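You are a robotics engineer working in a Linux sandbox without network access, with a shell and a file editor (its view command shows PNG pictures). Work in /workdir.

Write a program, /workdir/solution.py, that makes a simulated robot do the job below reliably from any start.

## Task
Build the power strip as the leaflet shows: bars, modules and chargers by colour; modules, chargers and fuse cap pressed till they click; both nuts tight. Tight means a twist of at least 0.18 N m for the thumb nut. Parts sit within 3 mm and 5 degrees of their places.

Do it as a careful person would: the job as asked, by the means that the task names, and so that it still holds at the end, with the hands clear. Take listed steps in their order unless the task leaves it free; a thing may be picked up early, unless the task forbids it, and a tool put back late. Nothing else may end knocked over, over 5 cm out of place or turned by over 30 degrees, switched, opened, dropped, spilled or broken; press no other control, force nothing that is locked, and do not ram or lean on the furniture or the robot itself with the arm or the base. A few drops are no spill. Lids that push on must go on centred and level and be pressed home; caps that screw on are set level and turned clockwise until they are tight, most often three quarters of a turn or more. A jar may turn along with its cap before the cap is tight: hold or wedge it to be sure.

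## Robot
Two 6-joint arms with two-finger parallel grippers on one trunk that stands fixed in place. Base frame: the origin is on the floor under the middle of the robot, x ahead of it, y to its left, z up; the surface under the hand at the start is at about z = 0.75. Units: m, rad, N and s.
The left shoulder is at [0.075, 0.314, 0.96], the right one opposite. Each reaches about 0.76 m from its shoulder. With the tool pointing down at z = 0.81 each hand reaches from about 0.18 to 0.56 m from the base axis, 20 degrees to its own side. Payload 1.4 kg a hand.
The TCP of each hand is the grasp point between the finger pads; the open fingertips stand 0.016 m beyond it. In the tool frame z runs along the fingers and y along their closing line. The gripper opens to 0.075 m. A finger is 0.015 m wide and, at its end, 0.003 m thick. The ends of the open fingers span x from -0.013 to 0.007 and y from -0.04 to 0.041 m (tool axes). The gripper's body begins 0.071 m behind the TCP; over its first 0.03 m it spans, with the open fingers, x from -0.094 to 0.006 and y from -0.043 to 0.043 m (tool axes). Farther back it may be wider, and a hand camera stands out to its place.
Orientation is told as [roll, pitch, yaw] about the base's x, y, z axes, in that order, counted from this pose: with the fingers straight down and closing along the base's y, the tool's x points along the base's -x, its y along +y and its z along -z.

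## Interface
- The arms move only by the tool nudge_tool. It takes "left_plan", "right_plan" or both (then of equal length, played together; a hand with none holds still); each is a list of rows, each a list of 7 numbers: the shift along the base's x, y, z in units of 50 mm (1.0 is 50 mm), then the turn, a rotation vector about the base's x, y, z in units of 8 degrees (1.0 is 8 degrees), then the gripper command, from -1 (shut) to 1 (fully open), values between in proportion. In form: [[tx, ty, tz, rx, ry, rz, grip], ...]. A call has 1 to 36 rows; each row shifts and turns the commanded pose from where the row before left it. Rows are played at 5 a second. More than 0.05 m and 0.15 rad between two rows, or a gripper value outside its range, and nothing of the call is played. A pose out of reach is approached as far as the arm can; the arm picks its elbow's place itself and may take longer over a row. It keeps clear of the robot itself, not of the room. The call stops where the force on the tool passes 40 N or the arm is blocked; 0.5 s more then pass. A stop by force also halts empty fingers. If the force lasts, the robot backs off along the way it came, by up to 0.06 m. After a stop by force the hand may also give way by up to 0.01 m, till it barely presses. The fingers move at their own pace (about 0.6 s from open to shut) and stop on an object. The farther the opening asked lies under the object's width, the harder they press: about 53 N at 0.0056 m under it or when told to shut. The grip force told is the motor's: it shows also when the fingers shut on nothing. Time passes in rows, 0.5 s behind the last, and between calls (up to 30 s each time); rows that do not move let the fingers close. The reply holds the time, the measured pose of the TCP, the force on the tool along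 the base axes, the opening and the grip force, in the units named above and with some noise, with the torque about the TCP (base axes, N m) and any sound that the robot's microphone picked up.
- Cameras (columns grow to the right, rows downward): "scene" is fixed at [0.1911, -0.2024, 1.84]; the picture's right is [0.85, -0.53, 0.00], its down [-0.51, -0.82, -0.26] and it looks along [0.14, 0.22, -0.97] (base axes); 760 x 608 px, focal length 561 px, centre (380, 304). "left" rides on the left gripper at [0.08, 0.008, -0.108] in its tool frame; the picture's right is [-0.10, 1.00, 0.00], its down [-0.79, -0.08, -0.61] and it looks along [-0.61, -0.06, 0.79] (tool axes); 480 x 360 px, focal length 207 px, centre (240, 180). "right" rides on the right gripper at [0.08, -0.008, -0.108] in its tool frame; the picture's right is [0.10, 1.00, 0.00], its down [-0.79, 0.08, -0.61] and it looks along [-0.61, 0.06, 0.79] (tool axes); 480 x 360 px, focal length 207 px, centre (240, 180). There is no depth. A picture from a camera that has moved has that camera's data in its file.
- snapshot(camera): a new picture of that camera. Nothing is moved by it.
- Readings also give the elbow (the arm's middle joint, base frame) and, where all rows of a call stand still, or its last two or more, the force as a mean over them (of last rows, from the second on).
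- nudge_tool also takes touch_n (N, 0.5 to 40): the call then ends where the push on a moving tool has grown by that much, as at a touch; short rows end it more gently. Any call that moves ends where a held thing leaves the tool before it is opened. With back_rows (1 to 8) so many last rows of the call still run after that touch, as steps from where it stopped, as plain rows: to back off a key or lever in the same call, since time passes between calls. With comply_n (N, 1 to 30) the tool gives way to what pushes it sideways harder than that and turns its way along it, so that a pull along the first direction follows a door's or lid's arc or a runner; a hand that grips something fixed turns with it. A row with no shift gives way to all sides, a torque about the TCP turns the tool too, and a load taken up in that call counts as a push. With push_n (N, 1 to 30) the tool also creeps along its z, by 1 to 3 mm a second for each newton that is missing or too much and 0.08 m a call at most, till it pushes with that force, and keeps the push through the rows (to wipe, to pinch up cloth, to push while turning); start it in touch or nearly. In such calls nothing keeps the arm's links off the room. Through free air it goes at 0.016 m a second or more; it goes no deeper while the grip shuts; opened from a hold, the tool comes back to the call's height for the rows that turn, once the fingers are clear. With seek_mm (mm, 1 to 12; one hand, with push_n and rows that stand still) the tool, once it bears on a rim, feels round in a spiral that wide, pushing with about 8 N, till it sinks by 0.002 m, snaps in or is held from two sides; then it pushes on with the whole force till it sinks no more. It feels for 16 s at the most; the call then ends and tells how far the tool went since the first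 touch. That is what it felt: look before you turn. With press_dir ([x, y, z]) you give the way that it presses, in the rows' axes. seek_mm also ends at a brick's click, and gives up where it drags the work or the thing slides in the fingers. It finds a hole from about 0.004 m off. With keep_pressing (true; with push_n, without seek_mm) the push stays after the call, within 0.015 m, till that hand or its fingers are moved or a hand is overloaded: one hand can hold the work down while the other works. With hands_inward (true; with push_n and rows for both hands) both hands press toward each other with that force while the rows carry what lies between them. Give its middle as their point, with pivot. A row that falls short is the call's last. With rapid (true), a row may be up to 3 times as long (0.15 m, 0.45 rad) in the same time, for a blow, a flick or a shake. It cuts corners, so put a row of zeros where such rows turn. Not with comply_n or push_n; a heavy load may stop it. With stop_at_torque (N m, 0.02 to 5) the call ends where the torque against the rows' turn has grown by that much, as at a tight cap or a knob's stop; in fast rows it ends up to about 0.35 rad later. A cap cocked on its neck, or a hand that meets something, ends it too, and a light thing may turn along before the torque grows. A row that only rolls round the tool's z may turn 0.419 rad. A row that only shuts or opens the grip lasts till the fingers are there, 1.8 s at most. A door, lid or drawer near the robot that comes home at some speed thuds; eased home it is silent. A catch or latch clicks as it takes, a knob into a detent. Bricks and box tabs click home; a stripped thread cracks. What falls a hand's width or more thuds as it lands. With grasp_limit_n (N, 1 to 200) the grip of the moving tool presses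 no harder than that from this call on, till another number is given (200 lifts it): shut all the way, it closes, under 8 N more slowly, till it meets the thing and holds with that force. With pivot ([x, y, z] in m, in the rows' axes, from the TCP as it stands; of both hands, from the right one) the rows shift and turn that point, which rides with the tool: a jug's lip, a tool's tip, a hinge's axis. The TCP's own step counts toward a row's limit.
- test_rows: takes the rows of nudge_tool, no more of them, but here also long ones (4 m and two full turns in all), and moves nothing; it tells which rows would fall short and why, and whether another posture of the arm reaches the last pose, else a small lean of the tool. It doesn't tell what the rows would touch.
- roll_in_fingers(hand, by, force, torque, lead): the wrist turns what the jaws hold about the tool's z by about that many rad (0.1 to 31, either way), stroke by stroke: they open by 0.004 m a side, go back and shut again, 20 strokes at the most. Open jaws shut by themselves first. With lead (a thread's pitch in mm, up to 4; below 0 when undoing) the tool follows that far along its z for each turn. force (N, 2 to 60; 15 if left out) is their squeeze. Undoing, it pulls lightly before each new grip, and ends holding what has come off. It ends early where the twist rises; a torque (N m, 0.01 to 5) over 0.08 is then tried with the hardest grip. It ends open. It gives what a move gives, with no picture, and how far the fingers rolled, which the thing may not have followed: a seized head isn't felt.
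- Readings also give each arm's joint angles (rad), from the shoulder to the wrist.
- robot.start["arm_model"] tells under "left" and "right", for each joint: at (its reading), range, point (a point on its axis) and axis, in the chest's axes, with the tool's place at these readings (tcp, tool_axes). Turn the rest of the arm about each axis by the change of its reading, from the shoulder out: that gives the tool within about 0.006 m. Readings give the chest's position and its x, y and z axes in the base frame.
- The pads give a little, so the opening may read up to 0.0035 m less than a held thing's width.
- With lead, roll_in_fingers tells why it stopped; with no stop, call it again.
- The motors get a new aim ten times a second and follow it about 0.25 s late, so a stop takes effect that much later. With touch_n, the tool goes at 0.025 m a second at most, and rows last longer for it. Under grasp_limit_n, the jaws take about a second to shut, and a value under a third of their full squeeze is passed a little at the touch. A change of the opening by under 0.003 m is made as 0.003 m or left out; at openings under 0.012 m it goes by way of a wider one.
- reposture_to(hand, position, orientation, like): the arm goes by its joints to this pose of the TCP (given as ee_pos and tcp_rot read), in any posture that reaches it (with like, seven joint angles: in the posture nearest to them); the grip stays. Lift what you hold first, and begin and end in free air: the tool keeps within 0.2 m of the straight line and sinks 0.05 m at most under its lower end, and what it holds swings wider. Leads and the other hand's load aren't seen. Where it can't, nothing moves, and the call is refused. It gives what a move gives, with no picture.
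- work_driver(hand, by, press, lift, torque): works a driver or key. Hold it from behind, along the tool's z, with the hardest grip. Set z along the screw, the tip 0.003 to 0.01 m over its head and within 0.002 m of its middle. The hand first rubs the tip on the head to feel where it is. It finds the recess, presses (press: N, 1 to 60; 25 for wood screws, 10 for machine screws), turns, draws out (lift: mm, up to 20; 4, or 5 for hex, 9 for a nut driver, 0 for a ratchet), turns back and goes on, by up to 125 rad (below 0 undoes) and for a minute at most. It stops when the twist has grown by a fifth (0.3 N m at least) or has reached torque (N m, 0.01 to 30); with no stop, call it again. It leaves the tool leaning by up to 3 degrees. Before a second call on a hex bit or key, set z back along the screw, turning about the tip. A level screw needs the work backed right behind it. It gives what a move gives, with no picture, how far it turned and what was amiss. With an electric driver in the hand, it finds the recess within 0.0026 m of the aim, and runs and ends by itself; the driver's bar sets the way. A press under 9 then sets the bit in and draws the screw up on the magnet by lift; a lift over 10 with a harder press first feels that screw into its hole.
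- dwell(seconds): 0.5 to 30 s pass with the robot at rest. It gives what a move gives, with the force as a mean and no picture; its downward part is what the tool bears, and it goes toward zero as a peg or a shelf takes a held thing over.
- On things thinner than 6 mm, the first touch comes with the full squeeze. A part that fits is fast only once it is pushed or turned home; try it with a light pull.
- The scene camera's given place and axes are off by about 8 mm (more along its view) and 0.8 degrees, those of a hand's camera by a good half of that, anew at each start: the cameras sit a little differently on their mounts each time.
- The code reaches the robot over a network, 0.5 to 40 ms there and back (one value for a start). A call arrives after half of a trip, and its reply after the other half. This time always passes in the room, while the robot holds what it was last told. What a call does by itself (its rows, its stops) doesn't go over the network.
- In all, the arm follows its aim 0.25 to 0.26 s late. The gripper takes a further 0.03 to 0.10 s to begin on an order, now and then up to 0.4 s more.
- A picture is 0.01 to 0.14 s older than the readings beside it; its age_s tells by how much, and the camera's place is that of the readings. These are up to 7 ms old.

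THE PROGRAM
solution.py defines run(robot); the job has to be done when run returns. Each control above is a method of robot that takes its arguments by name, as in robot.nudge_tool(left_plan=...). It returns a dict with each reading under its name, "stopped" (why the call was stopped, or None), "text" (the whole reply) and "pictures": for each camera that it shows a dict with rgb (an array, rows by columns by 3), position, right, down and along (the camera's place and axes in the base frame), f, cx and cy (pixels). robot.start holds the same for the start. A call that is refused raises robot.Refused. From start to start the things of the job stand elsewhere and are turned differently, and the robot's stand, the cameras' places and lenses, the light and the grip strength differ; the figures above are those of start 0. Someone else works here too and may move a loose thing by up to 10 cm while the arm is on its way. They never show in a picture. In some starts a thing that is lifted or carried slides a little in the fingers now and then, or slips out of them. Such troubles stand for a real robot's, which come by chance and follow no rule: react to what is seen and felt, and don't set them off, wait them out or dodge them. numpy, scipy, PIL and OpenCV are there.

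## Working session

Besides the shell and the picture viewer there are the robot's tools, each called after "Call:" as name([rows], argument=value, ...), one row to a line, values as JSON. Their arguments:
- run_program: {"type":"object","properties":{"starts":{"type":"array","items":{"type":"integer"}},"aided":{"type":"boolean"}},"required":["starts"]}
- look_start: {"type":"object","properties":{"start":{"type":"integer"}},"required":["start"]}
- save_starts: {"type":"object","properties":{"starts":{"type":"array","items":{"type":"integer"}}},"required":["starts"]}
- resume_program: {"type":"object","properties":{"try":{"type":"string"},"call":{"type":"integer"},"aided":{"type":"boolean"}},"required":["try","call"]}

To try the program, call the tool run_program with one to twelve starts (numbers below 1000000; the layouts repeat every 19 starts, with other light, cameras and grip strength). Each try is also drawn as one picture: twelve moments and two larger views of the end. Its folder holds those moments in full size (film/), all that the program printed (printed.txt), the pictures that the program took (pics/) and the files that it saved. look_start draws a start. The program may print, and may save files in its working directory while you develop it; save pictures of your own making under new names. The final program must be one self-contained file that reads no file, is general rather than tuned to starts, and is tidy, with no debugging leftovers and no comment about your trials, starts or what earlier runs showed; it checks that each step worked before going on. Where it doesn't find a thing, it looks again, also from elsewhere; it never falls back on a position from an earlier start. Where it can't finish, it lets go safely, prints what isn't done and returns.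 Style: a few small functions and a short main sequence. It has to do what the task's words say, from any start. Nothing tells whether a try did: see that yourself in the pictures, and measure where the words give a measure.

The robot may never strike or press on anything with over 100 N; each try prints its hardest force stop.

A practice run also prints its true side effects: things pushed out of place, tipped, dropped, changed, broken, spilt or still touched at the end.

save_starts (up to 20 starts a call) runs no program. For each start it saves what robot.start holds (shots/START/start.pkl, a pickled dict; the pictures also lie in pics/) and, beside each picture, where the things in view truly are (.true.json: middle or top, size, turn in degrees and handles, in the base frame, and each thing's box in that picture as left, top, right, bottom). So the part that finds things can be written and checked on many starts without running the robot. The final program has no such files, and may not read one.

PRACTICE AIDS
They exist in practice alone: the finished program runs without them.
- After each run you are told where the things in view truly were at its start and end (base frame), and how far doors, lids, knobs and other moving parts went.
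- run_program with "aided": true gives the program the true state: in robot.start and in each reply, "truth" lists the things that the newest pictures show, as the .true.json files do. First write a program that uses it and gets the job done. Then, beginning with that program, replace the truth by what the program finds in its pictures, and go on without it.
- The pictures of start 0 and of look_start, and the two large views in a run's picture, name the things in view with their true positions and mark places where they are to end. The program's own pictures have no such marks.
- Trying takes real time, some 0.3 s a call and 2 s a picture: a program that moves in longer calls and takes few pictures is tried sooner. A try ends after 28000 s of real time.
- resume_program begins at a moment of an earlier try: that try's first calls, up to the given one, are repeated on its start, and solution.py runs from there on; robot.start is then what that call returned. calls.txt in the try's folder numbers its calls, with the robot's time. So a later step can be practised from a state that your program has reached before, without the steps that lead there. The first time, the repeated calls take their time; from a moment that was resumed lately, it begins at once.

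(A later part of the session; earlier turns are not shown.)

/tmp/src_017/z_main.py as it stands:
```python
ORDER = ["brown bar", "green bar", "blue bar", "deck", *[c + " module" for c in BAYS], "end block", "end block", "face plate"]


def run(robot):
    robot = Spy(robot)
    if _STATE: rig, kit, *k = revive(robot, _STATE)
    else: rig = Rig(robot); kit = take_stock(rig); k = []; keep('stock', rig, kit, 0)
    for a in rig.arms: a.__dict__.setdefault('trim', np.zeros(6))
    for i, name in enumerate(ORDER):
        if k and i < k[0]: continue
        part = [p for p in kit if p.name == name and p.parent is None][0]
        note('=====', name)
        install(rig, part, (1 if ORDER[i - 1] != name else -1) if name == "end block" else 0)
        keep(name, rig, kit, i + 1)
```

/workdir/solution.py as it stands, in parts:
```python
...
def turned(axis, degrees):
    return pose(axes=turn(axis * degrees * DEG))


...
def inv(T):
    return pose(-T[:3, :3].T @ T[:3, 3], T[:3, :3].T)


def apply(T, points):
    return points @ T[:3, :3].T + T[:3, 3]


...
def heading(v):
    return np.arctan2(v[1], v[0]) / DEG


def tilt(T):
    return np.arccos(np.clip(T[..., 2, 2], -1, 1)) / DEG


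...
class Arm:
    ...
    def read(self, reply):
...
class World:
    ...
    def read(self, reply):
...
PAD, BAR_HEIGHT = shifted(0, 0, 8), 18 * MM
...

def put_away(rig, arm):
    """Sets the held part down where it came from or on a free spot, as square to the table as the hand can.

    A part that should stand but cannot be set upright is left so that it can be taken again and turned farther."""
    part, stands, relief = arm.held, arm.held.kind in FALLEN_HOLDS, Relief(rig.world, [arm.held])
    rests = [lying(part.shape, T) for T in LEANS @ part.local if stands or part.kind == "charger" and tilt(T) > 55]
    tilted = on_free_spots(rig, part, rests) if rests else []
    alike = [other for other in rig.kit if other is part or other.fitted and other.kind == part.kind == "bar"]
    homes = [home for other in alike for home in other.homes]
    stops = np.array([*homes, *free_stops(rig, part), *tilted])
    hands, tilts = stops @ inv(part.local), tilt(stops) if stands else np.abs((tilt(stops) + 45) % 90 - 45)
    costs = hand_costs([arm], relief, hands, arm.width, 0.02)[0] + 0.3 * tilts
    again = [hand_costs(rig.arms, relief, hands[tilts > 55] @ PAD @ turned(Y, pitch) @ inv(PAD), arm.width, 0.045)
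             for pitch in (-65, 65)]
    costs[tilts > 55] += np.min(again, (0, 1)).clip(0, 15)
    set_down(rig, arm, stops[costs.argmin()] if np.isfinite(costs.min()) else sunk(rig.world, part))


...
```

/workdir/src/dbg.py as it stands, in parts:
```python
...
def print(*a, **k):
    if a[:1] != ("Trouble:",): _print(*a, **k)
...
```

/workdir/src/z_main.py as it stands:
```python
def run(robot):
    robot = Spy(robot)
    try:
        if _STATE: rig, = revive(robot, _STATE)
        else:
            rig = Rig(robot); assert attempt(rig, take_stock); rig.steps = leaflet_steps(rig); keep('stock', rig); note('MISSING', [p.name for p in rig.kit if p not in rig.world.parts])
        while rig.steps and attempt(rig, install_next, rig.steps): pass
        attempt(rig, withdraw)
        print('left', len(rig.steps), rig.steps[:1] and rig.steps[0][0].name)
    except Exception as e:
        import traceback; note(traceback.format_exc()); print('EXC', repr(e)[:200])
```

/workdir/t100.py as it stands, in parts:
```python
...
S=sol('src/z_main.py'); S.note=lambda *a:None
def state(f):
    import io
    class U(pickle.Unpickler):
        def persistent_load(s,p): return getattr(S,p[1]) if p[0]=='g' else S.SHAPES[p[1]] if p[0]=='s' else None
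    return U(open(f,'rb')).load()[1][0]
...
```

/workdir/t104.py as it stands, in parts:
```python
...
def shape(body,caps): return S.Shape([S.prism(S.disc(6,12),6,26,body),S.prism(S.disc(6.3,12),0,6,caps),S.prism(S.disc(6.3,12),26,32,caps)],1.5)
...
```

View /workdir/v/end074_0.png

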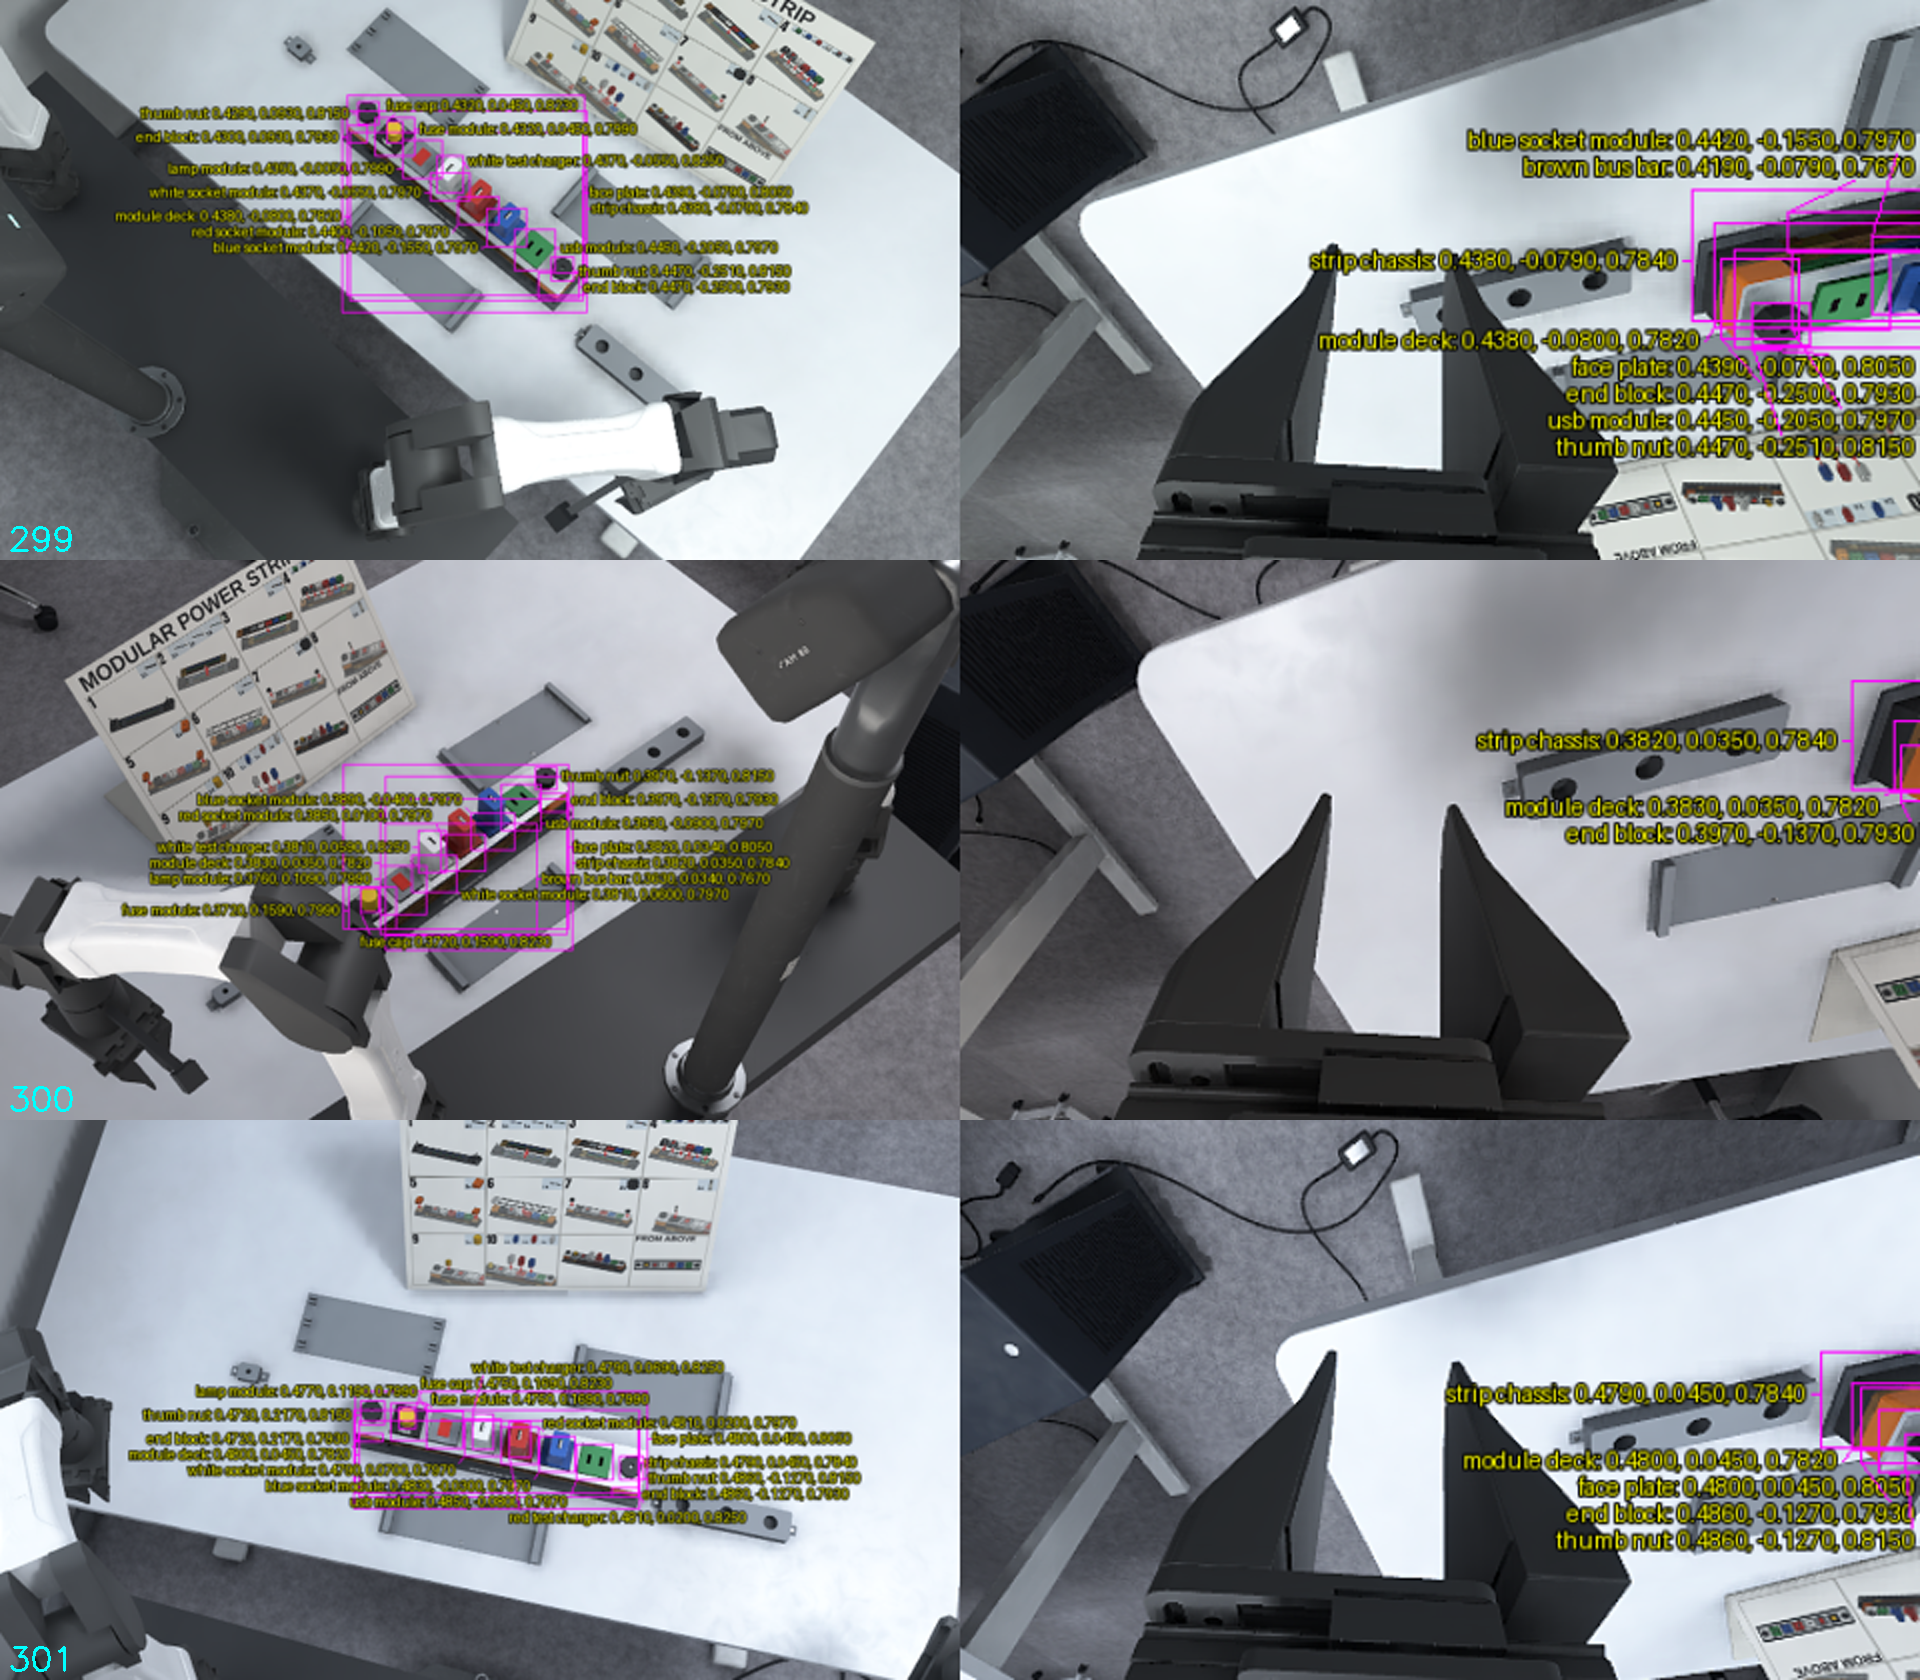

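View /workdir/v/end074_1.png

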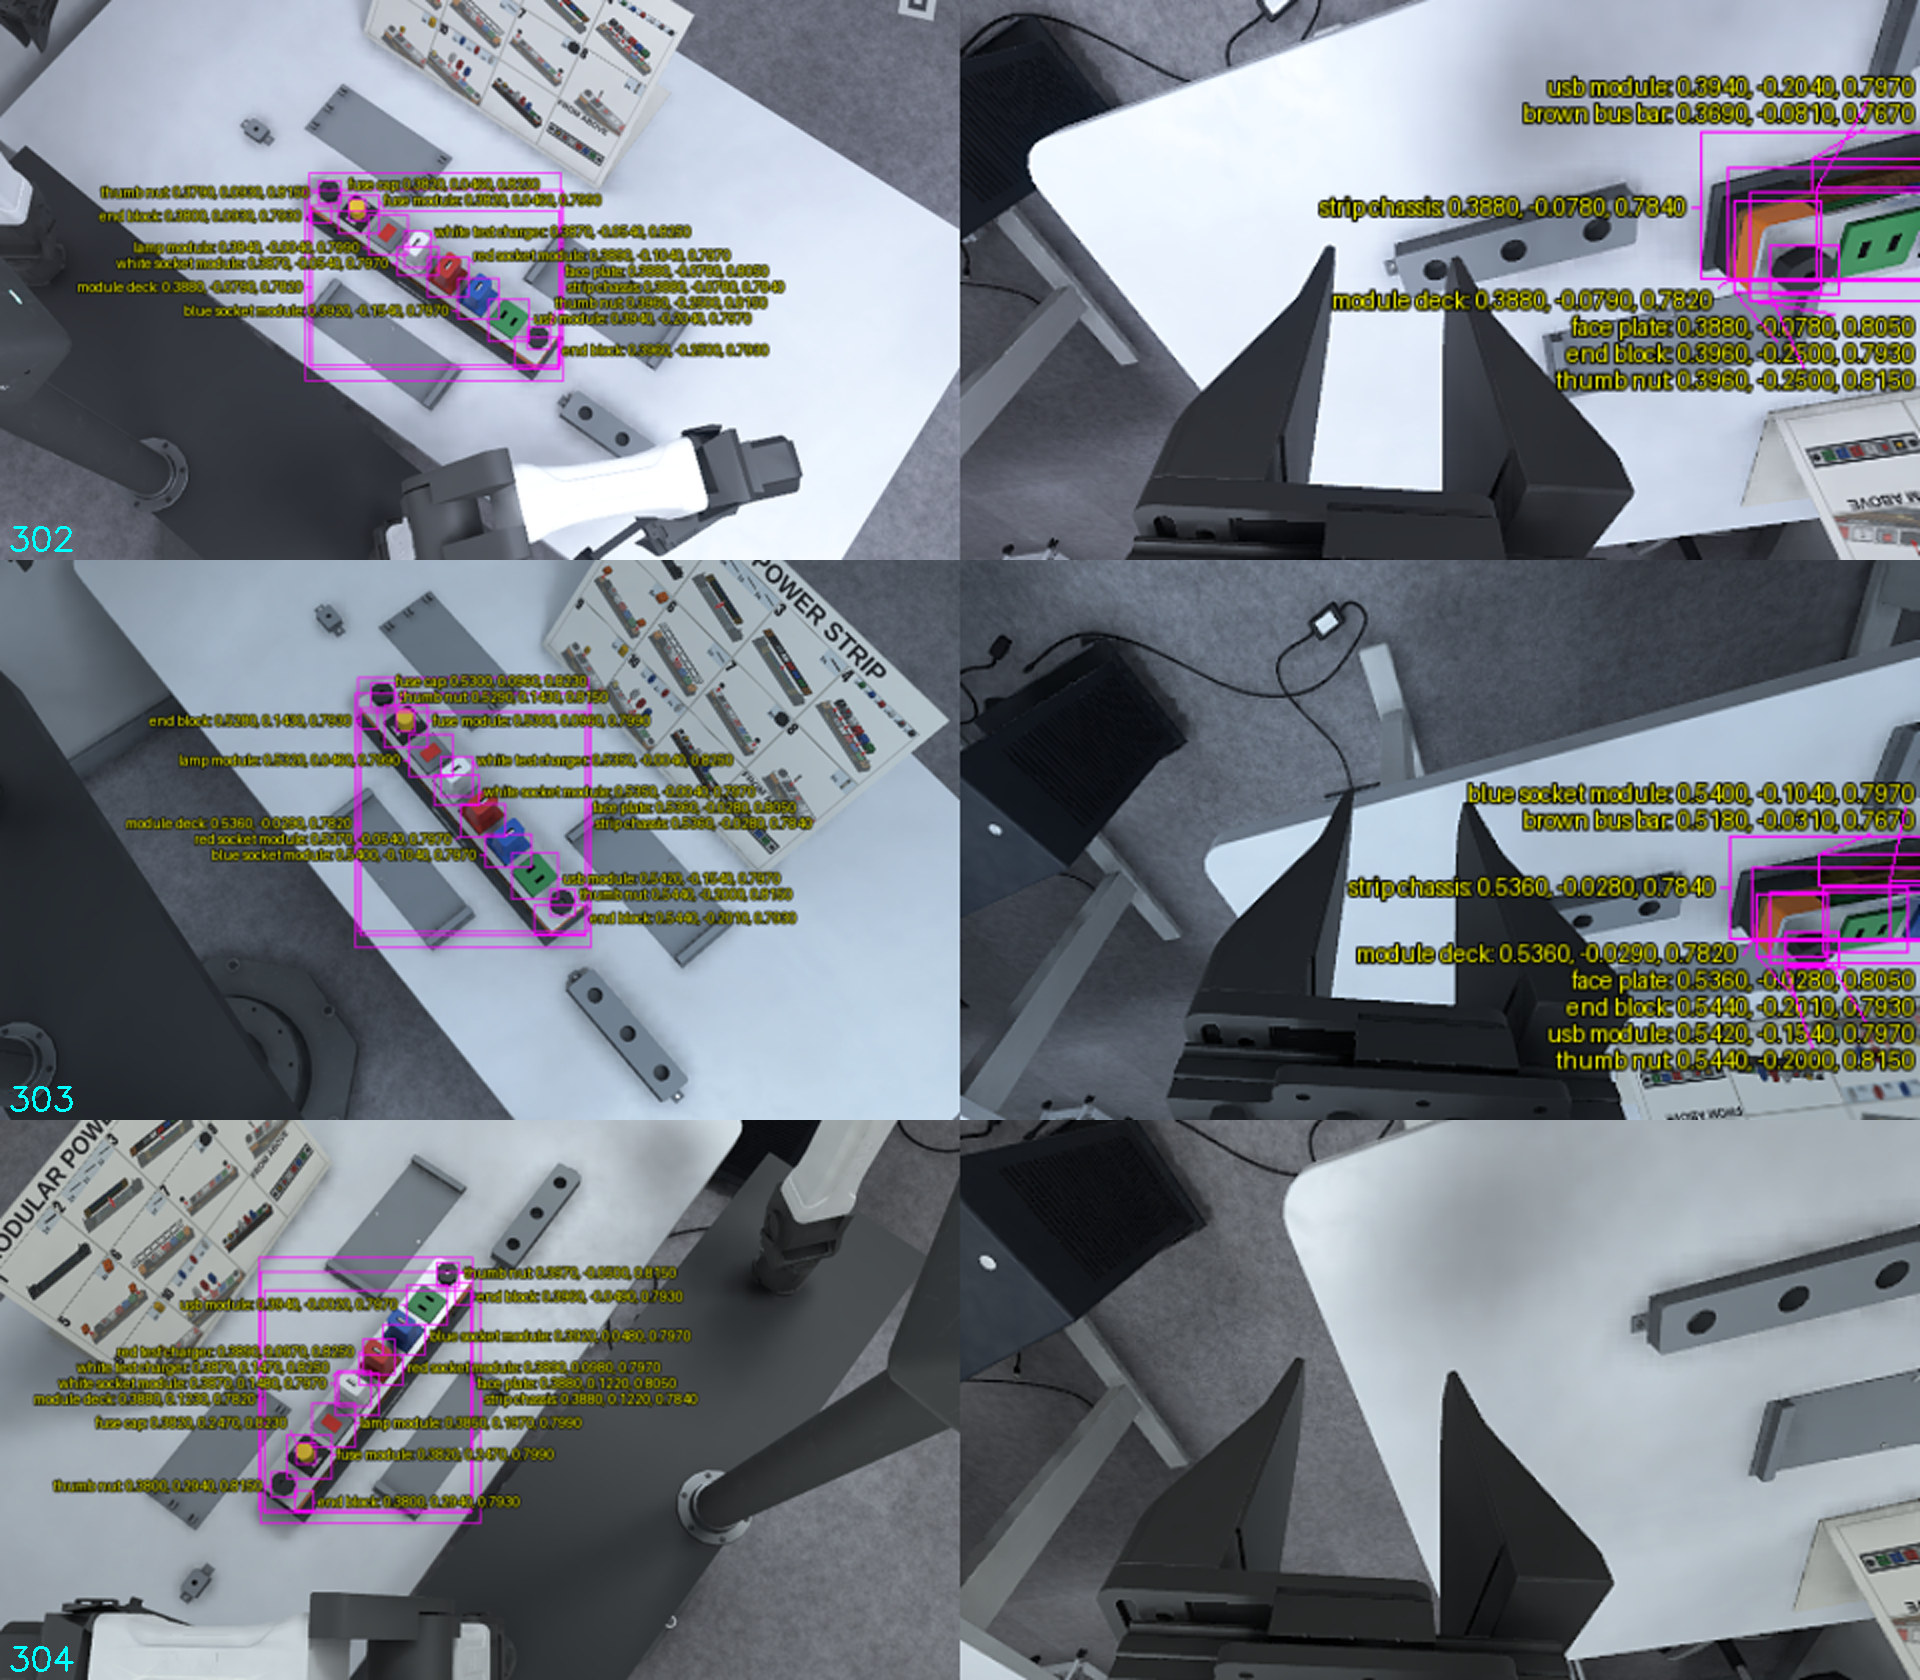

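View /workdir/v/end074_2.png

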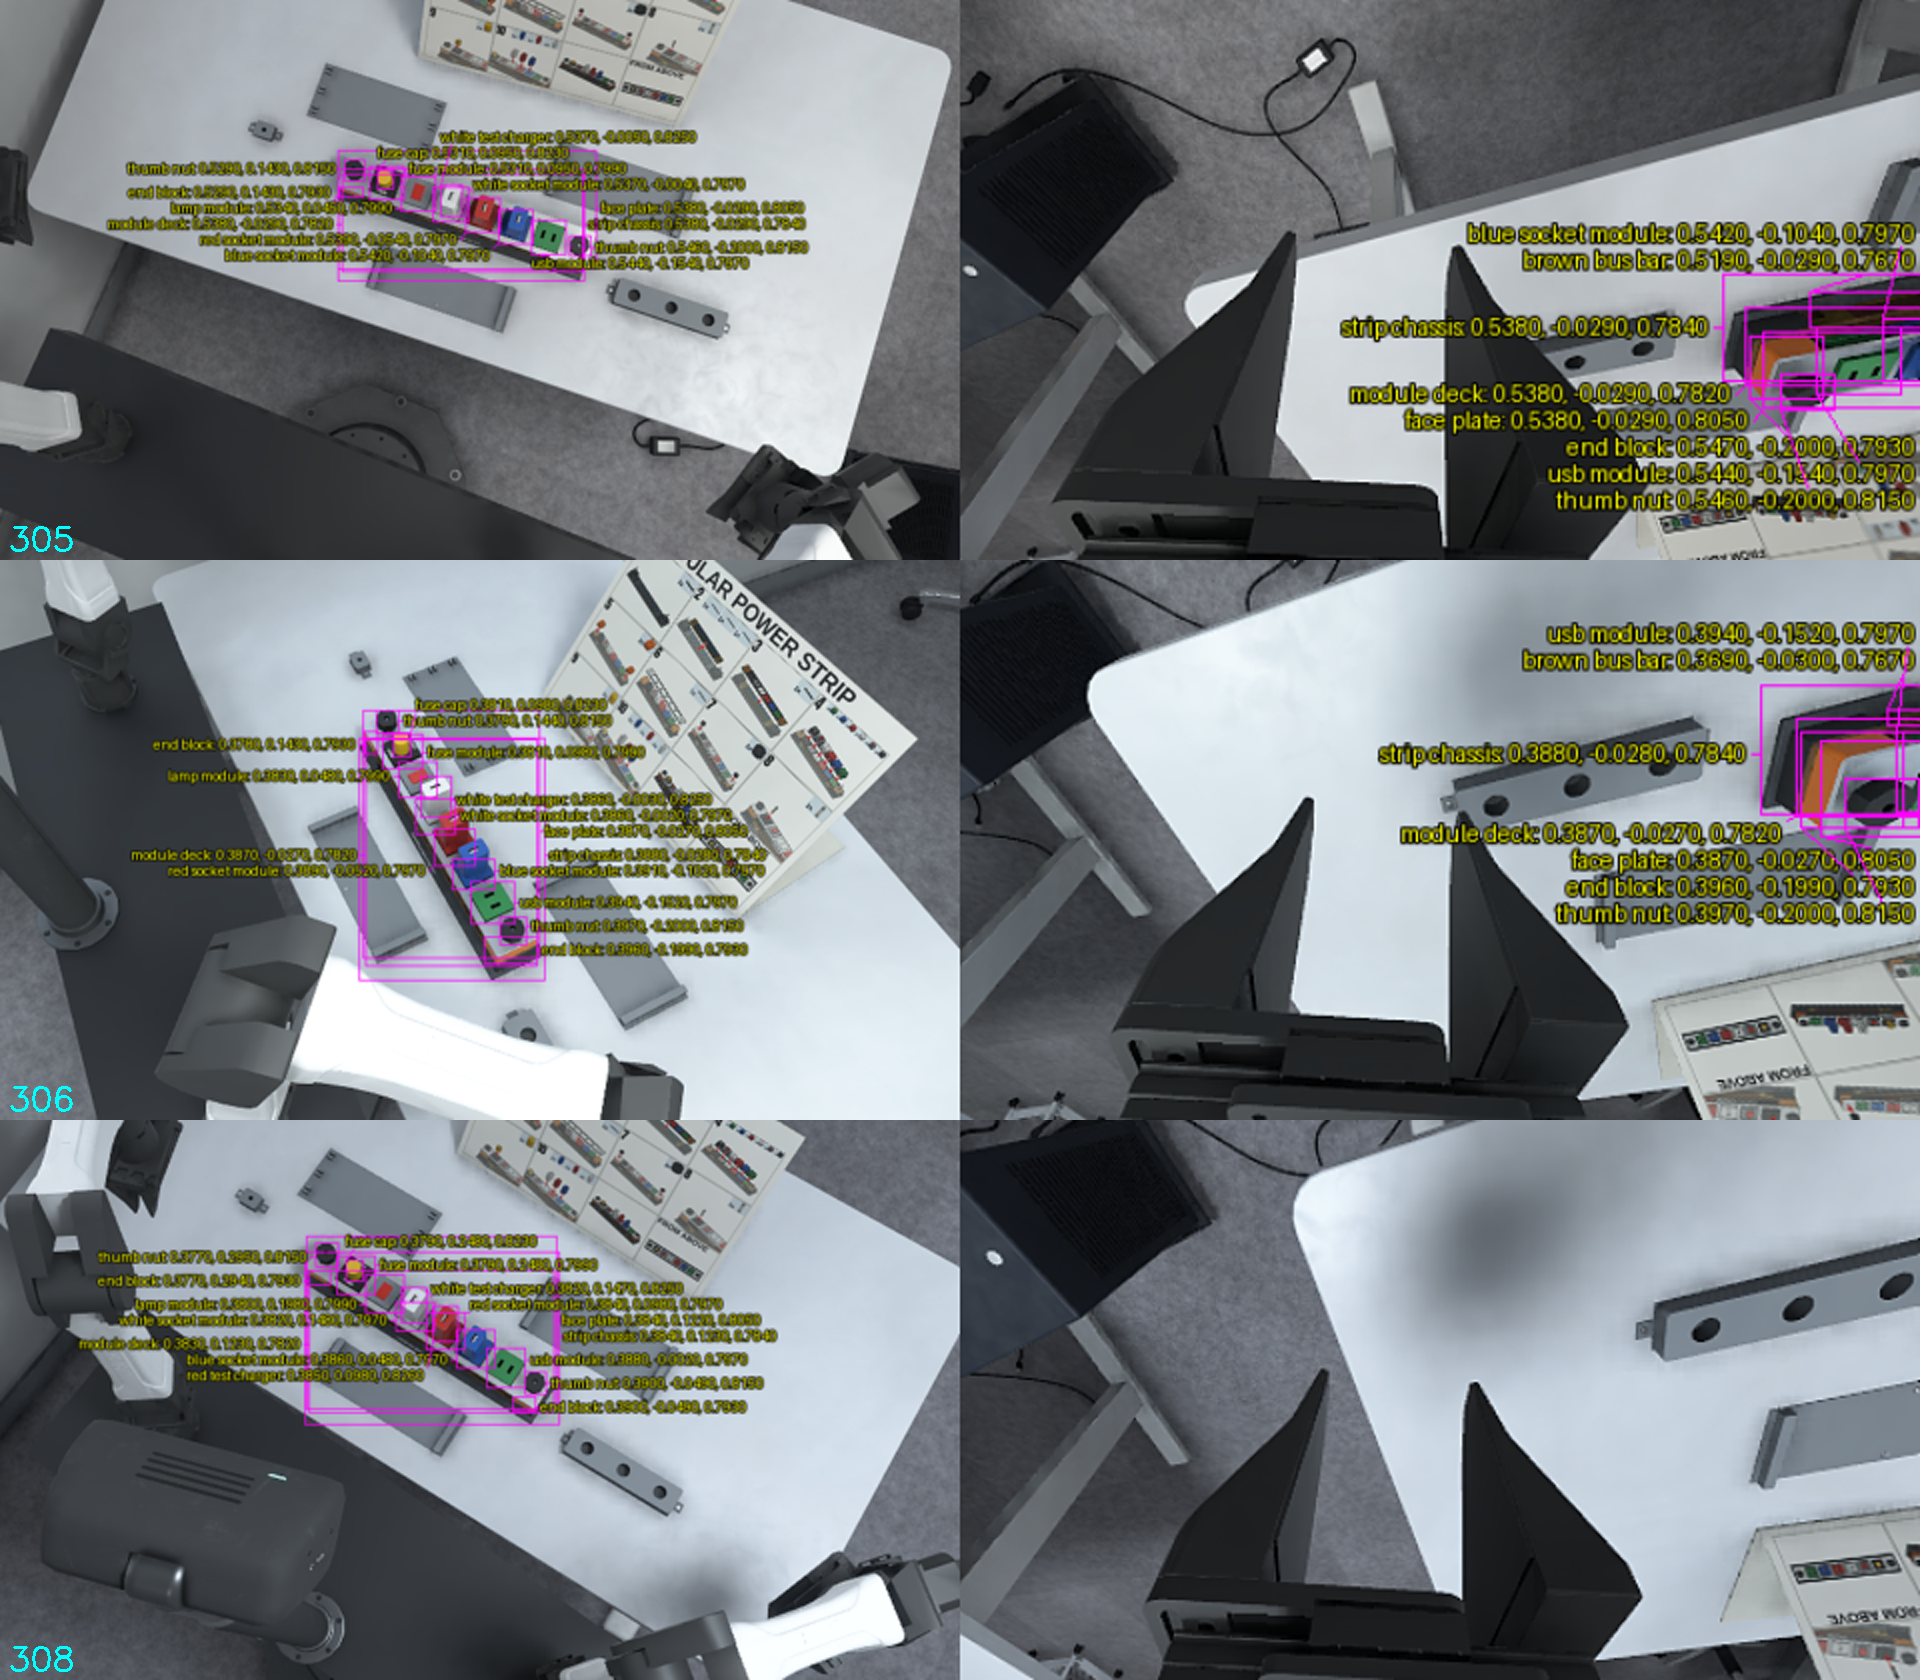

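```bash
cd /workdir && export OMP_NUM_THREADS=1 && cat > t113.py <<'E'
from t100 import *
import re
old=open('final_073.py').read(); code=re.search(r'def put_away.*?\n\n\n',old,re.S).group(0).replace('def put_away','def put_away_old'); exec(code,S.__dict__)
out=[]
S.set_down=lambda rig,arm,T: out.append(((S.apply(T,arm.held.shape.middle)*1e3).round().tolist(),round(float(S.tilt(T))),round(float(S.heading(T[:3,2])))))
for f in glob.glob('runs/063_start231/state_*over_white_charger*'):
    rig=state(f); arm=[a for a in rig.arms if a.held][0]; p=arm.held; L=p.local
    for rot in (-20,-10,-5,0,5,10,20):
        p.local=S.PAD@S.turned(S.Y,rot)@S.inv(S.PAD)@L; out.clear(); S.put_away_old(rig,arm); S.put_away(rig,arm); print(rot,out)
E
python3 t113.py; for f in runs/0{45,47,54,63,65}_*/log.txt; do grep -B1 "TROUBLE.*arm was stopped" $f | grep -o "stopped in row.*" | sed 's/[0-9]\+//g; s/(.* hand)//' | cut -c1-80; done | sort | uniq -c; cmp solution.py runs/074_start307/solution.py && echo identical; wc -l solution.py; grep -n "^ *#" solution.py | grep -v -- "-----"
```

```text
-20 [([434.0, 48.0, 848.0], 20, -89), ([276.0, -309.0, 768.0], 70, -60)]
-10 [([434.0, 47.0, 849.0], 10, -91), ([276.0, -309.0, 765.0], 80, -60)]
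-5 [([434.0, 47.0, 849.0], 5, -94), ([316.0, -405.0, 765.0], 80, -60)]
0 [([276.0, -339.0, 761.0], 89, -104), ([316.0, -404.0, 763.0], 85, -60)]
5 [([276.0, -339.0, 761.0], 89, -104), ([292.0, -337.0, 761.0], 90, -60)]
10 [([332.0, -432.0, 761.0], 90, -60), ([332.0, -432.0, 761.0], 90, -60)]
20 [([340.0, -424.0, 761.0], 90, -30), ([340.0, -424.0, 761.0], 90, -30)]
     27 stopped in row  : the held thing left the tool; the commanded pose is now the me
identical
2124 solution.py
265:# Levels of a finger: z, then x of its far and near edge, then y of its inner and outer face.
281:# Over the dark chassis, a bar shows only by its gleaming edge.
284:# On the table, the fuse shows as a bright streak between dark caps, within a rim of shadow.
288:# What is left standing where the deck and the plate lay.
799:# The upward force (N) beyond which a hand surely bears on something.
1165:# The robot's chest, with as much of the space under it as a hand rises when it lifts a part.
1215:# How each kind is gripped: the closing line as a turn of the part's y, the width, the middle of the pads and a cost.
1233:# The holds for parts that have to be turned upright; the last of each kind only serves to free a wedged part.
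1244:# How much wider than a part the fingers may open, each with the room (mm) that they then need.
1375:# Where the left hand looks from (x, y, z, yaw, pitch); the right hand mirrors it.
1857:# For each kind: its height in place, how far above that it meets a rim, and is past it (mm), and the pushes that seat it (N).
```

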